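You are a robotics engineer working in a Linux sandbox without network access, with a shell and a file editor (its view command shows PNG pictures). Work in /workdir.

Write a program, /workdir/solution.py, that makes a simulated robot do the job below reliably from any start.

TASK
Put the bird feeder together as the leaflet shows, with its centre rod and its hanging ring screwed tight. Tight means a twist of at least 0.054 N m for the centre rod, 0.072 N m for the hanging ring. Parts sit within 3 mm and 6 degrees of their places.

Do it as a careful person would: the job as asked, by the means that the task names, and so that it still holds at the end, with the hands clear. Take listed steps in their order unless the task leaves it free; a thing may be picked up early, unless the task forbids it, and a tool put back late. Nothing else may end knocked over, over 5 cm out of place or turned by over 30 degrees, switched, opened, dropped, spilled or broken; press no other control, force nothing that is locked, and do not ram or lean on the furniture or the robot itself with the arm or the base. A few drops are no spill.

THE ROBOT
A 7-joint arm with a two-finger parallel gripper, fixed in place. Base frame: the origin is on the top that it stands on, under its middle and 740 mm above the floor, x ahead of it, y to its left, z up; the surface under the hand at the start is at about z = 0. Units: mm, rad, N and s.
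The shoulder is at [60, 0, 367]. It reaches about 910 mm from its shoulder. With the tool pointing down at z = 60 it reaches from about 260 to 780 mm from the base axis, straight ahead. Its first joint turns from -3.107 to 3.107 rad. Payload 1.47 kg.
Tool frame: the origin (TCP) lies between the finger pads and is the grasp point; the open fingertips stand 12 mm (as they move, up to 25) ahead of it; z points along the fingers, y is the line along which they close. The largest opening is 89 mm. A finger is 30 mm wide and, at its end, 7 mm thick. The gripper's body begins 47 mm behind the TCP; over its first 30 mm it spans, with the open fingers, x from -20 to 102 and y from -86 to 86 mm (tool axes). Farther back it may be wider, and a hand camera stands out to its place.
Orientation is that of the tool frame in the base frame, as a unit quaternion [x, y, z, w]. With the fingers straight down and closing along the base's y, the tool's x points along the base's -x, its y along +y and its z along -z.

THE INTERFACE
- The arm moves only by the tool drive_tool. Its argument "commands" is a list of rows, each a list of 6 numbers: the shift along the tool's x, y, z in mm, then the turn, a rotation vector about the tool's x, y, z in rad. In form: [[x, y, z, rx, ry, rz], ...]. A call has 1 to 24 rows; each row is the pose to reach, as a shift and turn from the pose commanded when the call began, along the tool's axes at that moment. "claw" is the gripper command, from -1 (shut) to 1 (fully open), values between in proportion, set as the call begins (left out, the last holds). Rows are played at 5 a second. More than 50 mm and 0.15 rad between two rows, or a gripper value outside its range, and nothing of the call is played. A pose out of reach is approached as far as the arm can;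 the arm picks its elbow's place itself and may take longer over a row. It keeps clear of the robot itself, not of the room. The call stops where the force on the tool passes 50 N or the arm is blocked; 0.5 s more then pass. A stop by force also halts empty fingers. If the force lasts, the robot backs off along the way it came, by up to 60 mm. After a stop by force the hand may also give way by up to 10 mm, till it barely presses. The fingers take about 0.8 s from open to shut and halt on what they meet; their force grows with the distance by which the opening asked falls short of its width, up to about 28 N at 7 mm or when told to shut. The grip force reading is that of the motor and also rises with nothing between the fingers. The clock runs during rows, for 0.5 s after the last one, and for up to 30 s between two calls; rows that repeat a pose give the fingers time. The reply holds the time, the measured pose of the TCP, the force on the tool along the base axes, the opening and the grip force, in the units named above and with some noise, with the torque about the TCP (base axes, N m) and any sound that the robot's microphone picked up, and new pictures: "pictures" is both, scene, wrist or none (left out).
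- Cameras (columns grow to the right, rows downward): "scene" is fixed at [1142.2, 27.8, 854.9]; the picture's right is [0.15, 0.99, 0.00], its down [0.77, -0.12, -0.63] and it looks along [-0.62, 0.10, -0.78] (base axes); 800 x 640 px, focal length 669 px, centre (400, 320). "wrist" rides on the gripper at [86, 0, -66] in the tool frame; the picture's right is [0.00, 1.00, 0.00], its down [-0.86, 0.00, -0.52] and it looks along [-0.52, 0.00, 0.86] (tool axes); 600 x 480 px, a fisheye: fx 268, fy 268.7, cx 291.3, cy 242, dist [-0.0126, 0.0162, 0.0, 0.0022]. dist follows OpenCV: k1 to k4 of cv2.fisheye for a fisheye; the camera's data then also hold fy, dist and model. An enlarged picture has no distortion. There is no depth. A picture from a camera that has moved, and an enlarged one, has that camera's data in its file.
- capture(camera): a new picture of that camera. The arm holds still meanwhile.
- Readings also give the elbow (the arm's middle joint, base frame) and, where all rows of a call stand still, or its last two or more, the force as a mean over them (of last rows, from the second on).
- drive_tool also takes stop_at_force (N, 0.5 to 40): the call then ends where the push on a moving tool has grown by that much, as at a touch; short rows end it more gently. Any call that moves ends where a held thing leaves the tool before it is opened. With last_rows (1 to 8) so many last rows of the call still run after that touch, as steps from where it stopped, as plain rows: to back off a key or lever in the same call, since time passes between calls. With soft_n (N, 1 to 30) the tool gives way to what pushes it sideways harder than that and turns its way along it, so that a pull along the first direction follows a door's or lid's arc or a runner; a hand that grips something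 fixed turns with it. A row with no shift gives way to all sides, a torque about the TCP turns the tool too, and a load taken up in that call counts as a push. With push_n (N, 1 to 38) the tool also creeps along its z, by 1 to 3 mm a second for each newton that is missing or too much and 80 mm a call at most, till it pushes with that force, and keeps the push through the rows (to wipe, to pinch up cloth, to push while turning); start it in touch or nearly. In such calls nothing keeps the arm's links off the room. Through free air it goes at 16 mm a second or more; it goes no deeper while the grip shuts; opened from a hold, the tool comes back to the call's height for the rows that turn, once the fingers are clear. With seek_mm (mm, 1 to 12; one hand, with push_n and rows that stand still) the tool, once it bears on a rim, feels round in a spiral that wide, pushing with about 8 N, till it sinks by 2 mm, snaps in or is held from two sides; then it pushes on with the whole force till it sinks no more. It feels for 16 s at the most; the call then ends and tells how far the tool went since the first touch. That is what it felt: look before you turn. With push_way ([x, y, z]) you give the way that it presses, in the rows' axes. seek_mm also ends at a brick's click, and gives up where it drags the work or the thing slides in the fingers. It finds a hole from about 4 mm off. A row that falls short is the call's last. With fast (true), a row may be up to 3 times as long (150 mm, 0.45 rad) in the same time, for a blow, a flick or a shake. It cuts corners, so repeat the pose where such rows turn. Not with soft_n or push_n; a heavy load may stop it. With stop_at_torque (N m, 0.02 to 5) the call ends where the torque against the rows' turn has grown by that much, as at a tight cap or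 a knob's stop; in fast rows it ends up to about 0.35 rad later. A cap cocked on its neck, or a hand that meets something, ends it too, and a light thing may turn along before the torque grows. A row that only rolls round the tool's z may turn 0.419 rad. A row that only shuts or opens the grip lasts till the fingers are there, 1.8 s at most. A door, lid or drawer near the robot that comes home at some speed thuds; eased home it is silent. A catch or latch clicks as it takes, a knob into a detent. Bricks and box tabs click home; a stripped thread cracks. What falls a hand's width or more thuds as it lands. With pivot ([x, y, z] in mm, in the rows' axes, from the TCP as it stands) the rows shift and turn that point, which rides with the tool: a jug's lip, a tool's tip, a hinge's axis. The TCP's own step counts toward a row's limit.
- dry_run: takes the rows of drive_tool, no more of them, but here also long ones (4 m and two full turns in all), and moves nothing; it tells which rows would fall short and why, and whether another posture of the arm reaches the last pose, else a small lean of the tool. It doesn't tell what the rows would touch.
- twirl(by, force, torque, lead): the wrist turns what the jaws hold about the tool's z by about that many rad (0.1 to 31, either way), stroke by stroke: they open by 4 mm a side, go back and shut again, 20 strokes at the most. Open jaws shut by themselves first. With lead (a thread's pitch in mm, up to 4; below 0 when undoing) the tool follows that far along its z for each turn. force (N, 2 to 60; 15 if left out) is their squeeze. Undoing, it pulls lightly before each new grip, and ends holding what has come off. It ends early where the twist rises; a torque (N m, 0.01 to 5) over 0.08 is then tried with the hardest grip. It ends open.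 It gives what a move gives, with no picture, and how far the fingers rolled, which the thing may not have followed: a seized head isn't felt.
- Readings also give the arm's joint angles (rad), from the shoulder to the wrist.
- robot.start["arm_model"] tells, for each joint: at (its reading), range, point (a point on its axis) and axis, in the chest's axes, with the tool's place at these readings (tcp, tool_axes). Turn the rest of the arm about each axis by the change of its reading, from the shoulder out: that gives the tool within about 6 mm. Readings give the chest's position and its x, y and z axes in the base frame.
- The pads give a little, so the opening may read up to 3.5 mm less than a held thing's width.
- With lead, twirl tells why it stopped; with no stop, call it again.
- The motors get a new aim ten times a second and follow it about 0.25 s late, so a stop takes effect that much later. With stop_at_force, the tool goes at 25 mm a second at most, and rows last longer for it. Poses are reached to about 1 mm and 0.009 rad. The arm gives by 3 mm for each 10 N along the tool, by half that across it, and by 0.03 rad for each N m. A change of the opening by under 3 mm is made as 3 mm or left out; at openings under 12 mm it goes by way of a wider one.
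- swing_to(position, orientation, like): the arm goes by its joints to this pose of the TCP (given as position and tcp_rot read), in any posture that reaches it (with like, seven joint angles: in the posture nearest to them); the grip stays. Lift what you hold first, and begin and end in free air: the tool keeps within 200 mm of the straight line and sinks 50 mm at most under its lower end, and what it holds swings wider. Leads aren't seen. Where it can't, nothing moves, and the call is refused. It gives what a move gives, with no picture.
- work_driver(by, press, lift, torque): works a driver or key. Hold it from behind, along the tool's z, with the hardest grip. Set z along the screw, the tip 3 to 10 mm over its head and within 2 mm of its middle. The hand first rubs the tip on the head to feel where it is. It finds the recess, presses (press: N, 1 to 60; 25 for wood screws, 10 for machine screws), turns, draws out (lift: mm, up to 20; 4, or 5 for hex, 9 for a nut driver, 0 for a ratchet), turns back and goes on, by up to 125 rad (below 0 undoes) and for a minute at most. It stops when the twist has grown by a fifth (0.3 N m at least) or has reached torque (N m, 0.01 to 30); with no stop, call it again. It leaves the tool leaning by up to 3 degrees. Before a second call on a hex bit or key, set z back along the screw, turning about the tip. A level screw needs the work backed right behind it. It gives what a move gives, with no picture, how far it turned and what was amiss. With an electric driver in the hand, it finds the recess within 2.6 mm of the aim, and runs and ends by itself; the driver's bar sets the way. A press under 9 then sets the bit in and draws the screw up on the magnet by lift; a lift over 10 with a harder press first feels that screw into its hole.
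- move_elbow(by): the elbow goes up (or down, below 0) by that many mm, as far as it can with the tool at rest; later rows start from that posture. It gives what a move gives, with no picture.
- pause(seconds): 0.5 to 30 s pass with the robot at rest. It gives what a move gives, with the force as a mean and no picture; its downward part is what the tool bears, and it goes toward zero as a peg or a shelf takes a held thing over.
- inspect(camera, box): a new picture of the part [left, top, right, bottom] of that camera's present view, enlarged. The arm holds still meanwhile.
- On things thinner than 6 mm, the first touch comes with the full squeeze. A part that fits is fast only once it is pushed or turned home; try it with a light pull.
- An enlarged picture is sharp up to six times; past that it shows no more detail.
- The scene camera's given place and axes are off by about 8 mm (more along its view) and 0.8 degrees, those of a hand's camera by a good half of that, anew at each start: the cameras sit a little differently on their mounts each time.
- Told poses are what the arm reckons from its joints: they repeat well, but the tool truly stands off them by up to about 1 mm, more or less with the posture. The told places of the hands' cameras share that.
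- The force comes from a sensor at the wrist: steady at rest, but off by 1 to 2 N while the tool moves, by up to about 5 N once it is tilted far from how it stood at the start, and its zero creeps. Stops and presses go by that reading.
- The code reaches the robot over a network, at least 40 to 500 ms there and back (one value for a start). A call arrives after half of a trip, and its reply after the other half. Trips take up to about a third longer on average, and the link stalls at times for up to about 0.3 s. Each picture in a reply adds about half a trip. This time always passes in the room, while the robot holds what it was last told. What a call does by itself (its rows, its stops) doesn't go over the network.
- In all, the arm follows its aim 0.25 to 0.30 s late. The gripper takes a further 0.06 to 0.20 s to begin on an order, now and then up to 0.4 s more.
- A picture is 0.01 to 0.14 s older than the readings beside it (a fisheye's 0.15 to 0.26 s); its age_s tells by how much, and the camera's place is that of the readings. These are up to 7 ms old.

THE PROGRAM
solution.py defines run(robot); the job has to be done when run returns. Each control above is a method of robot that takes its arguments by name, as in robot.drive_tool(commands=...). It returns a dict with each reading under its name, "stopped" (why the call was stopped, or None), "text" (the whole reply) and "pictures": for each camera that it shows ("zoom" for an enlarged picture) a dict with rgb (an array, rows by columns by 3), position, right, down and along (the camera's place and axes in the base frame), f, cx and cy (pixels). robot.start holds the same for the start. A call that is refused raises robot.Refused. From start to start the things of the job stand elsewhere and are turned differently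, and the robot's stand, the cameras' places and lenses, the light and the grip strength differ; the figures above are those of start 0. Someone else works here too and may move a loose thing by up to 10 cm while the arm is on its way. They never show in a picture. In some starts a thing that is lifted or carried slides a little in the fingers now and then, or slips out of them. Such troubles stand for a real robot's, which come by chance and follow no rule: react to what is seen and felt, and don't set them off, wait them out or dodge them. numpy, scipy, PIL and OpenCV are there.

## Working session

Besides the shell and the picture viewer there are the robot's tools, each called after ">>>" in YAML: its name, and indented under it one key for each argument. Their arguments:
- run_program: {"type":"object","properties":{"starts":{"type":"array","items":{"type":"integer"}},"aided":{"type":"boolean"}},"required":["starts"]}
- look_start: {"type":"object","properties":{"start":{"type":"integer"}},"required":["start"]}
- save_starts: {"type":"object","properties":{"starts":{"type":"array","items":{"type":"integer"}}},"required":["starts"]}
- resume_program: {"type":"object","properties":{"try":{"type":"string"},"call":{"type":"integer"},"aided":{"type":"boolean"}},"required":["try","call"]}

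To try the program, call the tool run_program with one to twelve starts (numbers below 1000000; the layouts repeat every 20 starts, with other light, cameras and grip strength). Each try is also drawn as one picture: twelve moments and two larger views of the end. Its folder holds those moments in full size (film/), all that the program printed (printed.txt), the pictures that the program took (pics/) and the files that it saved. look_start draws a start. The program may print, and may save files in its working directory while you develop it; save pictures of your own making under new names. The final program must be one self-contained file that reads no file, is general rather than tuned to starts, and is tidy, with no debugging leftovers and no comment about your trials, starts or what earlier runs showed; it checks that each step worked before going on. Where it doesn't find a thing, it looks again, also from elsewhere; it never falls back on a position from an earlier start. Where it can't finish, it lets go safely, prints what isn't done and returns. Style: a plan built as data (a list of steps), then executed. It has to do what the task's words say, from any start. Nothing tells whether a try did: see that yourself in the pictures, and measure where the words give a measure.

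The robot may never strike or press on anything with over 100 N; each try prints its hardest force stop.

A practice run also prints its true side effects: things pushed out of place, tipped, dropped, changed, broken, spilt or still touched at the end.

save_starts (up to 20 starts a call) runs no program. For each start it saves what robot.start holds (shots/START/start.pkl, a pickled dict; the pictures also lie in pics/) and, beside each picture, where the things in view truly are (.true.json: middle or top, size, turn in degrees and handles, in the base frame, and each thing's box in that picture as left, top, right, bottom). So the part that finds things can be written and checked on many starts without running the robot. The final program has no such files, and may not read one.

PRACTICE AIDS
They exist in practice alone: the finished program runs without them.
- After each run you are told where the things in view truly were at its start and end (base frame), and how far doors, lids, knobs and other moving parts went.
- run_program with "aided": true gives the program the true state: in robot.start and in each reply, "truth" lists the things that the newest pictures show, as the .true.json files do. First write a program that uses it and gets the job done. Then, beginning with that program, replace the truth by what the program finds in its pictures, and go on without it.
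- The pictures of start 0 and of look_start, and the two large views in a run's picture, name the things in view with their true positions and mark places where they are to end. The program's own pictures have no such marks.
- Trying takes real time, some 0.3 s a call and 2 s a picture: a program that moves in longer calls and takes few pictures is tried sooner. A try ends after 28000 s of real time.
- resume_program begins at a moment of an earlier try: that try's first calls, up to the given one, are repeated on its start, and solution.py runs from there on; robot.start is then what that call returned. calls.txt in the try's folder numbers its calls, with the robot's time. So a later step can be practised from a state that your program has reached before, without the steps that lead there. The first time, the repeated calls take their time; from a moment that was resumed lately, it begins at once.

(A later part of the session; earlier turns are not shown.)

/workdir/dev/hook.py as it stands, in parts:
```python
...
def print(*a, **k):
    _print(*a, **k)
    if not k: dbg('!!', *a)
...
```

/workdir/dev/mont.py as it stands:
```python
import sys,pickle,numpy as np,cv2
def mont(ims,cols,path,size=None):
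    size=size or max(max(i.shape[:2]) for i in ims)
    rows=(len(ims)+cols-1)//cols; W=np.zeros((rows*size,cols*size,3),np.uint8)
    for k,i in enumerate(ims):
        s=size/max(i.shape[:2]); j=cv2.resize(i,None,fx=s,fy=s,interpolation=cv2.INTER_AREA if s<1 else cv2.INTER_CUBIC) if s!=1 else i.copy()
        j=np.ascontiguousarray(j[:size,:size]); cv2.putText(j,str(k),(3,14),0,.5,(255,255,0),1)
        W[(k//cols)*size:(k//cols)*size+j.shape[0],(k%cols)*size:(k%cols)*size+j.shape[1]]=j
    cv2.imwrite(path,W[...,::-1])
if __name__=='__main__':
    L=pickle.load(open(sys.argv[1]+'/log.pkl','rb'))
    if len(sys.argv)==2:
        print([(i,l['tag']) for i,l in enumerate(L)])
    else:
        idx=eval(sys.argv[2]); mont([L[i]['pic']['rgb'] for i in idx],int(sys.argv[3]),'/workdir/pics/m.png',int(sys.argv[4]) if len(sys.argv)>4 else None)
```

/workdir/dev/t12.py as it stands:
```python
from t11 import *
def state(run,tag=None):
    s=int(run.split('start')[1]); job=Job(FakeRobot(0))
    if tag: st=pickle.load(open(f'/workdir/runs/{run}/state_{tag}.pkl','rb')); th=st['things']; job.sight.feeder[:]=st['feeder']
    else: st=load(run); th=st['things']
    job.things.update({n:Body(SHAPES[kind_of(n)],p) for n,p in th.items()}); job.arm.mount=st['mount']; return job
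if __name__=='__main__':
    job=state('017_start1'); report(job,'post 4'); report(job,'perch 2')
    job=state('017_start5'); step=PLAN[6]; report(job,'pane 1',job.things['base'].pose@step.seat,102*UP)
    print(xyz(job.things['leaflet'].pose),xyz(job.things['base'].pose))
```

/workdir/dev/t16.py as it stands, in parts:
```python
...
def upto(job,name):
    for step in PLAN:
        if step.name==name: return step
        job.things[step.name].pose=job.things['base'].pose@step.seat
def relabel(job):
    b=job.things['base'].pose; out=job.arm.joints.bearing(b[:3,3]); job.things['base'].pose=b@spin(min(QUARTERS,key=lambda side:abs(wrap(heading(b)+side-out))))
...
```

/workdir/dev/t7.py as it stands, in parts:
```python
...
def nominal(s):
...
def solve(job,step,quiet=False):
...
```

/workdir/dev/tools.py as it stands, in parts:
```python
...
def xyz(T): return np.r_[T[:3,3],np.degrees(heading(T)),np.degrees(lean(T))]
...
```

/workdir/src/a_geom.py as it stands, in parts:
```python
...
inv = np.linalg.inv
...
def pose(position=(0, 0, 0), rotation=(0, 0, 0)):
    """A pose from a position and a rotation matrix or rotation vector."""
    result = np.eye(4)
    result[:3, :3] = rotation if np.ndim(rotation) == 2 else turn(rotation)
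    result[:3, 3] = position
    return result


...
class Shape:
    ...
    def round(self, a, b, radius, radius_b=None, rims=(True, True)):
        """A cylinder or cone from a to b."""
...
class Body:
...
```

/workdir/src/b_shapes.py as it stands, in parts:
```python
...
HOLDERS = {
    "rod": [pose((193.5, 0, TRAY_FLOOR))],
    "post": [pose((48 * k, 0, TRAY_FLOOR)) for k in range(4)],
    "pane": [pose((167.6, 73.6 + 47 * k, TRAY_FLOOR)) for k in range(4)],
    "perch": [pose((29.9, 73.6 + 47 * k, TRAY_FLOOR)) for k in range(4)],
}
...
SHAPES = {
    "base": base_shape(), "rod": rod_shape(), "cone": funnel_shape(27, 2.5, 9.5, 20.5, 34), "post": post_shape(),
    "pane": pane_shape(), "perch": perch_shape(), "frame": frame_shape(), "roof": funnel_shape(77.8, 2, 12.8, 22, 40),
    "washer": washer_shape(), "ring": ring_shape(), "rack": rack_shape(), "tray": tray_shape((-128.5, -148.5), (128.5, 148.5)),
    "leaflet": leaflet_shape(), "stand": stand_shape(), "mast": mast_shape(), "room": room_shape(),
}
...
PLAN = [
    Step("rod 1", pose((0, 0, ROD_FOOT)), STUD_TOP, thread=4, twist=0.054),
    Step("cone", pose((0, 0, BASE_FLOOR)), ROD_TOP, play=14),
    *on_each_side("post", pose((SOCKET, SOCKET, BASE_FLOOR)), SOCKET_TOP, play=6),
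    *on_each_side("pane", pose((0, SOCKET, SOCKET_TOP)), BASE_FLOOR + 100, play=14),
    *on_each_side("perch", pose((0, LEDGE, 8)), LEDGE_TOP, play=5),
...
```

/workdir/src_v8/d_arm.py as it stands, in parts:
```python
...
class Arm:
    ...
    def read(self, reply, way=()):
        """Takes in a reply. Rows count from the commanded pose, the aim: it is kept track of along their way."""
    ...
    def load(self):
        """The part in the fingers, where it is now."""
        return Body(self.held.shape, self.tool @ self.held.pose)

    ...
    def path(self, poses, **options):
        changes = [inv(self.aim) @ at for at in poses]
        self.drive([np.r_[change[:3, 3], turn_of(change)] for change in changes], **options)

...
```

```bash
cd /workdir/dev; (timeout 560 python3 t7.py "[100,101,102,103,104,105,106,108,109,110]" > /tmp/a.txt 2>&1 &) ; timeout 560 python3 t7.py "[111,112,113,114,116,117,118,119]" > /tmp/b.txt 2>&1; sleep 20; cat /tmp/a.txt /tmp/b.txt | cut -c1-420
```

```text
start 100 rod 1:F/g0 cone:F/g8 post 1:F/g0 post 2:F/g0 post 3:F/g0 post 4:F/g0 pane 1:F/g3 pane 2:F/g3 pane 3:F/g3 pane 4:F/g3 perch 1:F/g6 perch 2:F/g3 perch 3:F/g5 perch 4:F/g6 frame:F/g23 roof:F/g0 washer:F/g1 ring:F/g0
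start 101 rod 1:F/g0 cone:F/g8(3s) post 1:F/g0 post 2:F/g0 post 3:F/g0 post 4:F/g0 pane 1:F/g3 pane 2:F/g9 pane 3:F/g3 pane 4:F/g3 perch 1:F/g4 perch 2:F/g3 perch 3:F/g19 perch 4:F/g4 frame:F/g27(4s) roof:F/g0 washer:F/g3 ring:F/g1
Traceback (most recent call last):
  File "/workdir/dev/t7.py", line 26, in <module>
    job=nominal(s); print('start',s,*['%s:%s'%(step.name,'>'.join(solve(job,step))) for step in PLAN],flush=True)
  File "/workdir/dev/t7.py", line 5, in nominal
    T=truth(s); arm,sp=fake(s); job=Job(FakeRobot(s)); th=job.things
  File "/workdir/dev/tools.py", line 21, in truth
    def truth(s): return json.load(open(f'/workdir/shots/{s}/pics/000_scene.true.json'))['things']
                                   ~~~~^^^^^^^^^^^^^^^^^^^^^^^^^^^^^^^^^^^^^^^^^^^^^^^^
FileNotFoundError: [Errno 2] No such file or directory: '/workdir/shots/102/pics/000_scene.true.json'
start 111 rod 1:F/g0 cone:F/g8 post 1:F/g0 post 2:F/g0 post 3:F/g0 post 4:F/g0 pane 1:F/g3 pane 2:F/g3 pane 3:F/g3 pane 4:F/g3 perch 1:F/g6 perch 2:F/g3 perch 3:F/g19 perch 4:F/g6 frame:F/g12 roof:F/g0 washer:F/g1 ring:F/g0
start 112 rod 1:F/g0 cone:F/g8(3s) post 1:F/g0 post 2:F/g0 post 3:F/g0 post 4:F/g0 pane 1:F/g3 pane 2:F/g9 pane 3:F/g3 pane 4:F/g3 perch 1:F/g4 perch 2:F/g3 perch 3:F/g19 perch 4:F/g4 frame:F/g49(4s) roof:F/g0 washer:F/g3 ring:F/g1
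start 113 rod 1:F/g3 cone:F/g8 post 1:F/g0 post 2:F/g0 post 3:F/g0 post 4:F/g1 pane 1:base/g8>F/g3 pane 2:F/g6 pane 3:F/g6 pane 4:F/g6 perch 1:F/g4 perch 2:F/g3 perch 3:F/g17 perch 4:F/g4 frame:F/g57 roof:F/g6 washer:F/g4 ring:F/g63
start 114 rod 1:F/g0 cone:F/g8(3s) post 1:F/g0 post 2:F/g0 post 3:F/g0 post 4:F/g0 pane 1:F/g3 pane 2:F/g3 pane 3:F/g3 pane 4:F/g3 perch 1:F/g4 perch 2:F/g3 perch 3:F/g19 perch 4:F/g4 frame:F/g49(4s) roof:F/g0 washer:F/g1 ring:F/g0
start 116 rod 1:F/g0 cone:F/g8 post 1:F/g0 post 2:F/g0 post 3:F/g0 post 4:F/g0 pane 1:F/g3 pane 2:F/g3 pane 3:F/g3 pane 4:F/g3 perch 1:F/g4 perch 2:F/g3 perch 3:F/g20 perch 4:F/g5 frame:F/g36 roof:F/g0 washer:F/g1 ring:F/g0
start 117 rod 1:F/g0 cone:F/g8 post 1:F/g0 post 2:F/g0 post 3:F/g0 post 4:F/g0 pane 1:F/g3 pane 2:F/g3 pane 3:F/g3 pane 4:F/g3 perch 1:F/g6 perch 2:F/g3 perch 3:F/g5 perch 4:F/g6 frame:F/g12 roof:F/g0 washer:F/g1 ring:F/g0
start 118 rod 1:F/g0 cone:F/g8(3s) post 1:F/g0 post 2:F/g0 post 3:F/g0 post 4:F/g0 pane 1:F/g3 pane 2:F/g9 pane 3:F/g3 pane 4:F/g3 perch 1:F/g4 perch 2:F/g3 perch 3:F/g19 perch 4:F/g4 frame:F/g18(4s) roof:F/g0 washer:F/g3 ring:F/g1
start 119 rod 1:F/g0 cone:F/g8(3s) post 1:F/g0 post 2:F/g0 post 3:F/g0 post 4:F/g0 pane 1:F/g3 pane 2:F/g9 pane 3:F/g3 pane 4:F/g3 perch 1:F/g4 perch 2:F/g3 perch 3:F/g19 perch 4:F/g4 frame:F/g27(4s) roof:F/g0 washer:F/g3 ring:F/g1
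```

```bash
cd /workdir/dev; cat t16.py | head -30; (timeout 500 python3 t7.py "[103,104,105,106,108,109,110]" > /tmp/a.txt 2>&1 &) ; cat > t83.py <<'E'
import sys
lim=float(sys.argv.pop(1))
import tools; tools.FOREARM_LIMIT=lim
exec(open('t19.py').read())
E
timeout 540 python3 t83.py 2.3 029_start148 1 "perch 2" 10 2>&1 | cut -c1-300; cat /tmp/a.txt | cut -c1-420
```

```text
from t12 import *
def upto(job,name):
    for step in PLAN:
        if step.name==name: return step
        job.things[step.name].pose=job.things['base'].pose@step.seat
def relabel(job):
    b=job.things['base'].pose; out=job.arm.joints.bearing(b[:3,3]); job.things['base'].pose=b@spin(min(QUARTERS,key=lambda side:abs(wrap(heading(b)+side-out))))
if __name__=='__main__':
  for run in ('017_start1','017_start5'):
    job=state(run,'survey'); relabel(job)
    if run[-1]=='1': job.things['post 3']=Body(SHAPES['post'],pickle.load(open('l1post.pkl','rb')))
    for step in PLAN:
        p=job.things[step.name].pose.copy(); r=solve(job,step); print(run[-1],step.name,r)
        if r[-1][0]!='F':
            job.things[step.name].pose=p; report(job,step.name); report(job,step.name,job.things['base'].pose@step.seat,(step.mouth-step.seat[2,3]+20)*UP)
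            job.things[step.name].pose=job.things['base'].pose@step.seat
8 perch 2 0 1 X(385,103,145) 1 1 1 1 1 1 1 1
8 perch 2 85 2 2 2 2 3 X(458,109,72) 3 3 3 2
start 103 rod 1:F/g0 cone:F/g8(3s) post 1:F/g0 post 2:F/g0 post 3:F/g0 post 4:F/g0 pane 1:F/g3 pane 2:F/g9 pane 3:F/g3 pane 4:F/g3 perch 1:F/g4 perch 2:F/g3 perch 3:F/g19 perch 4:F/g4 frame:F/g49(4s) roof:F/g0 washer:F/g1 ring:F/g0
start 104 rod 1:F/g0 cone:F/g8 post 1:F/g0 post 2:F/g0 post 3:F/g0 post 4:F/g0 pane 1:F/g3 pane 2:F/g3 pane 3:F/g3 pane 4:F/g3 perch 1:F/g6 perch 2:F/g3 perch 3:F/g19 perch 4:F/g6 frame:F/g12 roof:F/g0 washer:F/g1 ring:F/g0
Traceback (most recent call last):
  File "/workdir/dev/t7.py", line 26, in <module>
    job=nominal(s); print('start',s,*['%s:%s'%(step.name,'>'.join(solve(job,step))) for step in PLAN],flush=True)
  File "/workdir/dev/t7.py", line 5, in nominal
    T=truth(s); arm,sp=fake(s); job=Job(FakeRobot(s)); th=job.things
  File "/workdir/dev/tools.py", line 21, in truth
    def truth(s): return json.load(open(f'/workdir/shots/{s}/pics/000_scene.true.json'))['things']
                                   ~~~~^^^^^^^^^^^^^^^^^^^^^^^^^^^^^^^^^^^^^^^^^^^^^^^^
FileNotFoundError: [Errno 2] No such file or directory: '/workdir/shots/105/pics/000_scene.true.json'
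```

```bash
cd /workdir/dev; (timeout 540 python3 t83.py 9 029_start148 1 "perch 2" 10 > /tmp/a.txt 2>&1 &); timeout 500 python3 t7.py "[5,2,106,108,109,110]" 2>&1 | cut -c1-420; sleep 45; cat /tmp/a.txt
```

```text
start 5 rod 1:F/g3 cone:F/g8 post 1:F/g0 post 2:F/g0 post 3:F/g0 post 4:F/g1 pane 1:base/g6>F/g3 pane 2:F/g6 pane 3:F/g6 pane 4:F/g6 perch 1:F/g4 perch 2:F/g3 perch 3:F/g17 perch 4:F/g4 frame:F/g57 roof:F/g6 washer:F/g4 ring:F/g63
start 2 rod 1:F/g3 cone:F/g8 post 1:F/g0 post 2:F/g0 post 3:F/g0 post 4:F/g1 pane 1:F/g6 pane 2:F/g6 pane 3:F/g6 pane 4:F/g6 perch 1:F/g4 perch 2:F/g5 perch 3:F/g20 perch 4:F/g3 frame:F/g11 roof:F/g4 washer:F/g2 ring:F/g10
start 106 rod 1:F/g0 cone:F/g8(3s) post 1:F/g0 post 2:F/g0 post 3:F/g0 post 4:F/g0 pane 1:F/g3 pane 2:F/g9 pane 3:F/g3 pane 4:F/g3 perch 1:F/g4 perch 2:F/g3 perch 3:F/g19 perch 4:F/g4 frame:F/g27(4s) roof:F/g0 washer:F/g3 ring:F/g1
start 108 rod 1:F/g0 cone:F/g8(3s) post 1:F/g0 post 2:F/g0 post 3:F/g0 post 4:F/g0 pane 1:F/g3 pane 2:F/g3 pane 3:F/g3 pane 4:F/g3 perch 1:F/g6 perch 2:F/g3 perch 3:NONE 6s perch 4:F/g4 frame:F/g18(4s) roof:F/g0 washer:F/g3 ring:F/g1
start 109 rod 1:F/g3 cone:F/g8 post 1:F/g0 post 2:F/g0 post 3:F/g0 post 4:F/g1 pane 1:base/g8>F/g3 pane 2:F/g6 pane 3:F/g6 pane 4:F/g6 perch 1:F/g4 perch 2:F/g3 perch 3:F/g17 perch 4:F/g4 frame:F/g57 roof:F/g6 washer:F/g4 ring:F/g63
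start 110 rod 1:F/g0 cone:F/g8(3s) post 1:F/g0 post 2:F/g0 post 3:F/g0 post 4:F/g0 pane 1:F/g3 pane 2:F/g9 pane 3:F/g3 pane 4:F/g3 perch 1:F/g4 perch 2:F/g3 perch 3:NONE 6s perch 4:F/g4 frame:F/g29(4s) roof:F/g0 washer:F/g3 ring:F/g1
8 perch 2 0 1 X(385,103,145) 1 1 1 1 1 1 1 1
8 perch 2 85 2 2 2 2 3 X(458,109,72) 3 3 3 2
```

```bash
cd /workdir/dev; cat > t84.py <<'E'
from t7 import *
import tools
for s in (108,110,8,128):
  if not os.path.exists(f'/workdir/shots/{s}/pics/000_scene.true.json'): continue
  for lim in (9,2.3):
    tools.FOREARM_LIMIT=lim
    job=nominal(s)
    for step in PLAN:
        if step.name=='perch 3': break
        job.things[step.name].pose=job.things['base'].pose@step.seat
    print(s,lim,'base',xyz(job.things['base'].pose),'leaflet',xyz(job.things['leaflet'].pose),'rack',xyz(job.things['rack'].pose),solve(job,step),flush=True)
E
sed -i '1i import os' t84.py; timeout 500 python3 t84.py; cat t11.py | head -30; grep -h 'plan perch' ../runs/029_start128/dbg.log ../runs/028_start130/dbg.log ../runs/029_start148/dbg.log | cut -c1-120
```

```text
108 9 base [553.  12.   0.  44.   0.] leaflet [ 500.74 -133.5     0.    128.97    0.  ] rack [502. 255.   0. 135.   0.] ['NONE 6s']
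108 2.3 base [553.  12.   0.  44.   0.] leaflet [ 500.74 -133.5     0.    128.97    0.  ] rack [502. 255.   0. 135.   0.] ['NONE 6s']
110 9 base [558.  88.   0.  40.   0.] leaflet [512.84 -73.23   0.   128.32   0.  ] rack [500. 326.   0. 134.   0.] ['NONE 6s']
110 2.3 base [558.  88.   0.  40.   0.] leaflet [512.84 -73.23   0.   128.32   0.  ] rack [500. 326.   0. 134.   0.] ['NONE 6s']
8 9 base [553.  12.   0.  44.   0.] leaflet [ 493.2  -151.53    0.    129.1     0.  ] rack [502. 255.   0. 135.   0.] ['F/g5']
8 2.3 base [553.  12.   0.  44.   0.] leaflet [ 493.2  -151.53    0.    129.1     0.  ] rack [502. 255.   0. 135.   0.] ['F/g5']
from t7 import *
from collections import Counter
def why(job,name,part,grip,lift):
    P=job.planner; tool,wide=part@grip.tool,grip.opening
    if tool[2,2]>-.45: return 'tilt'
    if abs(P.joints.wrist_turn(tool))>WRIST_LIMIT: return 'wrist'
    checks=[(tool,wide,.7),(shifted(tool,lift),grip.width,3),(backed(tool,HOVER),wide,5),(tool,grip.width,.7)]+[(shifted(tool,h*unit(lift)),grip.width,2) for h in np.arange(12,norm(lift),20)]+[(backed(tool,d),wide,2) for d in (15,35)]
    for k,(at,o,m) in enumerate(checks):
        b=Body(hand_shape(round(o)),at)
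        if b.vertices[:,2].min()<m: return 'table'
        for n,other in job.things.items():
            need=m+ROUGHLY_KNOWN.get(n,0)
            if n!=name and gap_between(b,other,need)<need: return '%s@%d'%(n,k)
    post=[P.joints.solve(at) for at,_,_ in checks[:3]]
    if any(a is None for a in post): return 'ik'+''.join('x' if a is None else '-' for a in post)
    if not all(job.space.links_clear(a,5) for a in post): return 'links'
    if np.ptp(post,axis=0).max()>.9: return 'ptp'
    return 'ok'
def report(job,name,part=None,lift=None):
    kind=kind_of(name); part=job.things[name].pose if part is None else part; lift=job.planner.lift(name) if lift is None else lift
    print(name,xyz(part),'lift',lift)
    for k,g in enumerate(KINDS[kind].grips):
        c=Counter(why(job,name,part@a,g,lift) for a in KINDS[kind].symmetries)
        if set(c)!={'tilt'} and (kind!='frame' or k<22): print('  g%d'%k,dict(c))
if __name__=='__main__':
    job=nominal(int(sys.argv[1])); name=sys.argv[2]
    for step in PLAN:
        if step.name==name: break
        job.things[step.name].pose=job.things['base'].pose@step.seat
    print({n:xyz(b.pose)[[0,1,3]] for n,b in job.things.items() if n in ('base','rack','tray','leaflet')})
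#307 p77 plan perch 1 final grip 6 [432.23 229.52  55.21 -44.77]
#339 p86 plan perch 2 None grip 37 [209.66 128.09  29.33  41.05]
#375 p95 plan perch 2 rack grip 36 [384.12 316.05  33.44 135.43]
#399 p101 plan perch 2 final grip 3 [431.83 227.46  56.44 136.29]
#427 p110 plan perch 3 final grip 19 [369.07 161.77  56.08 142.1 ]
#455 p116 plan perch 4 final grip 4 [333.61 127.84  55.9  -44.6 ]
#350 p80 plan perch 1 final grip 4 [427.79 301.45  56.83 -45.71]
#361 p83 plan perch 1 final grip 4 [451.85 439.77  55.9  -39.47]
#382 p89 plan perch 2 final grip 3 [395.37 268.5   55.9  134.18]
#404 p95 plan perch 3 final grip 19 [364.13 236.16  56.08 140.88]
#431 p101 plan perch 4 final grip 4 [327.96 202.99  55.9  -45.82]
#314 p77 plan perch 1 final grip 6 [432.96 228.6   55.21 -45.39]
#346 p86 plan perch 2 None grip 37 [210.45 128.9   29.3   40.19]
#382 p94 plan perch 2 rack grip 36 [594.07 220.74  29.48 114.71]
#417 p103 plan perch 2 rack grip 36 [655.64 191.19  29.33 115.52]
#443 p109 plan perch 2 final grip 3 [433.2  228.02  56.33 134.56]
#467 p115 plan perch 3 final grip 19 [369.3  162.55  56.08 141.26]
#490 p121 plan perch 4 final grip 4 [333.35 129.14  55.9  -45.44]
```

```bash
cd /workdir/dev; cat > t85.py <<'E'
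from t12 import *
import glob,collections
rows=collections.defaultdict(list)
for d in sorted(glob.glob('/workdir/runs/02[5689]_*')):
    try: st=pickle.load(open(d+'/state_survey.pkl','rb'))
    except Exception: continue
    T=st['things']; n=int(d.split('start')[1]); L=T['leaflet']; rel=inv(L)@T['base']
    rows[n%20].append((n,xyz(L)[[0,1,3]].round().tolist(),round(rel[1,3])))
for k in sorted(rows): print(k,rows[k])
E
python3 t85.py | cut -c1-330; cat t12.py | head -20; grep -h 'plan perch 3' ../runs/02[5689]_*/dbg.log | awk '{print $6,$8}' | sort | uniq -c
```

```text
0 [(60, [399.0, -148.0, 143.0], -214), (120, [399.0, -148.0, 143.0], -216), (120, [407.0, -153.0, 142.0], -214), (140, [405.0, -153.0, 142.0], -213)]
1 [(21, [475.0, -138.0, 131.0], -196), (41, [478.0, -143.0, 130.0], -194), (61, [490.0, -143.0, 130.0], -185), (121, [481.0, -143.0, 130.0], -192), (141, [484.0, -145.0, 129.0], -190)]
2 [(62, [411.0, -107.0, -3.0], -233)]
3 [(23, [506.0, -85.0, 144.0], -195), (63, [513.0, -90.0, 143.0], -193), (143, [505.0, -90.0, 143.0], -197)]
4 [(44, [411.0, -136.0, 140.0], -219), (124, [409.0, -138.0, 140.0], -221)]
5 [(45, [381.0, 230.0, 45.0], -151), (125, [373.0, 226.0, 43.0], -155), (145, [373.0, 234.0, 42.0], -162)]
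6 [(46, [425.0, -96.0, 135.0], -213), (146, [438.0, -97.0, 135.0], -205)]
8 [(68, [487.0, -151.0, 129.0], -154), (128, [483.0, -156.0, 128.0], -159), (128, [487.0, -148.0, 129.0], -153), (148, [488.0, -152.0, 129.0], -155)]
9 [(49, [347.0, 229.0, 50.0], -161), (69, [349.0, 229.0, 51.0], -159), (149, [349.0, 231.0, 50.0], -160)]
10 [(70, [494.0, -79.0, 128.0], -153), (130, [497.0, -75.0, 129.0], -148)]
11 [(31, [373.0, -115.0, 136.0], -253), (51, [371.0, -113.0, 137.0], -253), (71, [373.0, -113.0, 136.0], -252), (131, [366.0, -109.0, 137.0], -253)]
12 [(52, [426.0, -96.0, 136.0], -209), (152, [416.0, -91.0, 137.0], -212)]
13 [(73, [317.0, 210.0, 46.0], -166), (153, [333.0, 209.0, 45.0], -154)]
14 [(34, [458.0, -67.0, 135.0], -178), (134, [465.0, -64.0, 135.0], -171)]
16 [(76, [379.0, -113.0, 140.0], -180), (136, [388.0, -116.0, 140.0], -178), (96, [382.0, -111.0, 141.0], -177)]
17 [(77, [405.0, -153.0, 126.0], -187), (137, [412.0, -160.0, 125.0], -185)]
18 [(58, [487.0, -140.0, 131.0], -179)]
19 [(79, [454.0, -87.0, 134.0], -160), (139, [451.0, -82.0, 136.0], -157)]
from t11 import *
def state(run,tag=None):
    s=int(run.split('start')[1]); job=Job(FakeRobot(0))
    if tag: st=pickle.load(open(f'/workdir/runs/{run}/state_{tag}.pkl','rb')); th=st['things']; job.sight.feeder[:]=st['feeder']
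    else: st=load(run); th=st['things']
    job.things.update({n:Body(SHAPES[kind_of(n)],p) for n,p in th.items()}); job.arm.mount=st['mount']; return job
if __name__=='__main__':
    job=state('017_start1'); report(job,'post 4'); report(job,'perch 2')
    job=state('017_start5'); step=PLAN[6]; report(job,'pane 1',job.things['base'].pose@step.seat,102*UP)
    print(xyz(job.things['leaflet'].pose),xyz(job.things['base'].pose))
      1 None 37
      1 final 12
      8 final 17
      3 final 18
     24 final 19
      1 final 20
     10 final 5
      1 rack 36
```

```bash
cd /workdir/dev; grep -H 'relocate base' ../runs/02*/dbg.log | cut -c1-140; cat > t86.py <<'E'
from t16 import *
for run in sys.argv[1:]:
    out=[]
    for name in ('pane 3','pane 4','perch 3','perch 4'):
        lim=None
        for d in (6,10,14,18,24,30):
            job=state(run,'survey'); relabel(job)
            for k,H in HOLDERS.items():
                for j,h in enumerate(H,1): job.things[f'{k} {j}']=Body(SHAPES[k],job.things['rack'].pose@h)
            step=upto(job,name); L=job.things['leaflet']; L.pose=L.pose@pose((0,-d,0))
            r=solve(job,step)
            if r[-1][0] in 'NL': lim=d; break
        out.append((name,lim))
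    print(run,out,flush=True)
E
(timeout 560 python3 t86.py 028_start130 028_start139 029_start153 > /tmp/a.txt 2>&1 &); timeout 560 python3 t86.py 029_start148 025_start45 029_start149; sleep 10; cat /tmp/a.txt
```

```text
029_start148 [('pane 3', None), ('pane 4', None), ('perch 3', 24), ('perch 4', None)]
025_start45 [('pane 3', None), ('pane 4', None), ('perch 3', None), ('perch 4', None)]
029_start149 [('pane 3', None), ('pane 4', None), ('perch 3', None), ('perch 4', None)]
028_start130 [('pane 3', None), ('pane 4', None), ('perch 3', 14), ('perch 4', None)]
028_start139 [('pane 3', None), ('pane 4', None), ('perch 3', 24), ('perch 4', None)]
029_start153 [('pane 3', None), ('pane 4', None), ('perch 3', None), ('perch 4', None)]
```

```bash
cd /workdir; cp -r src src_v9; ./b end
```

```text
2289 solution.py
```

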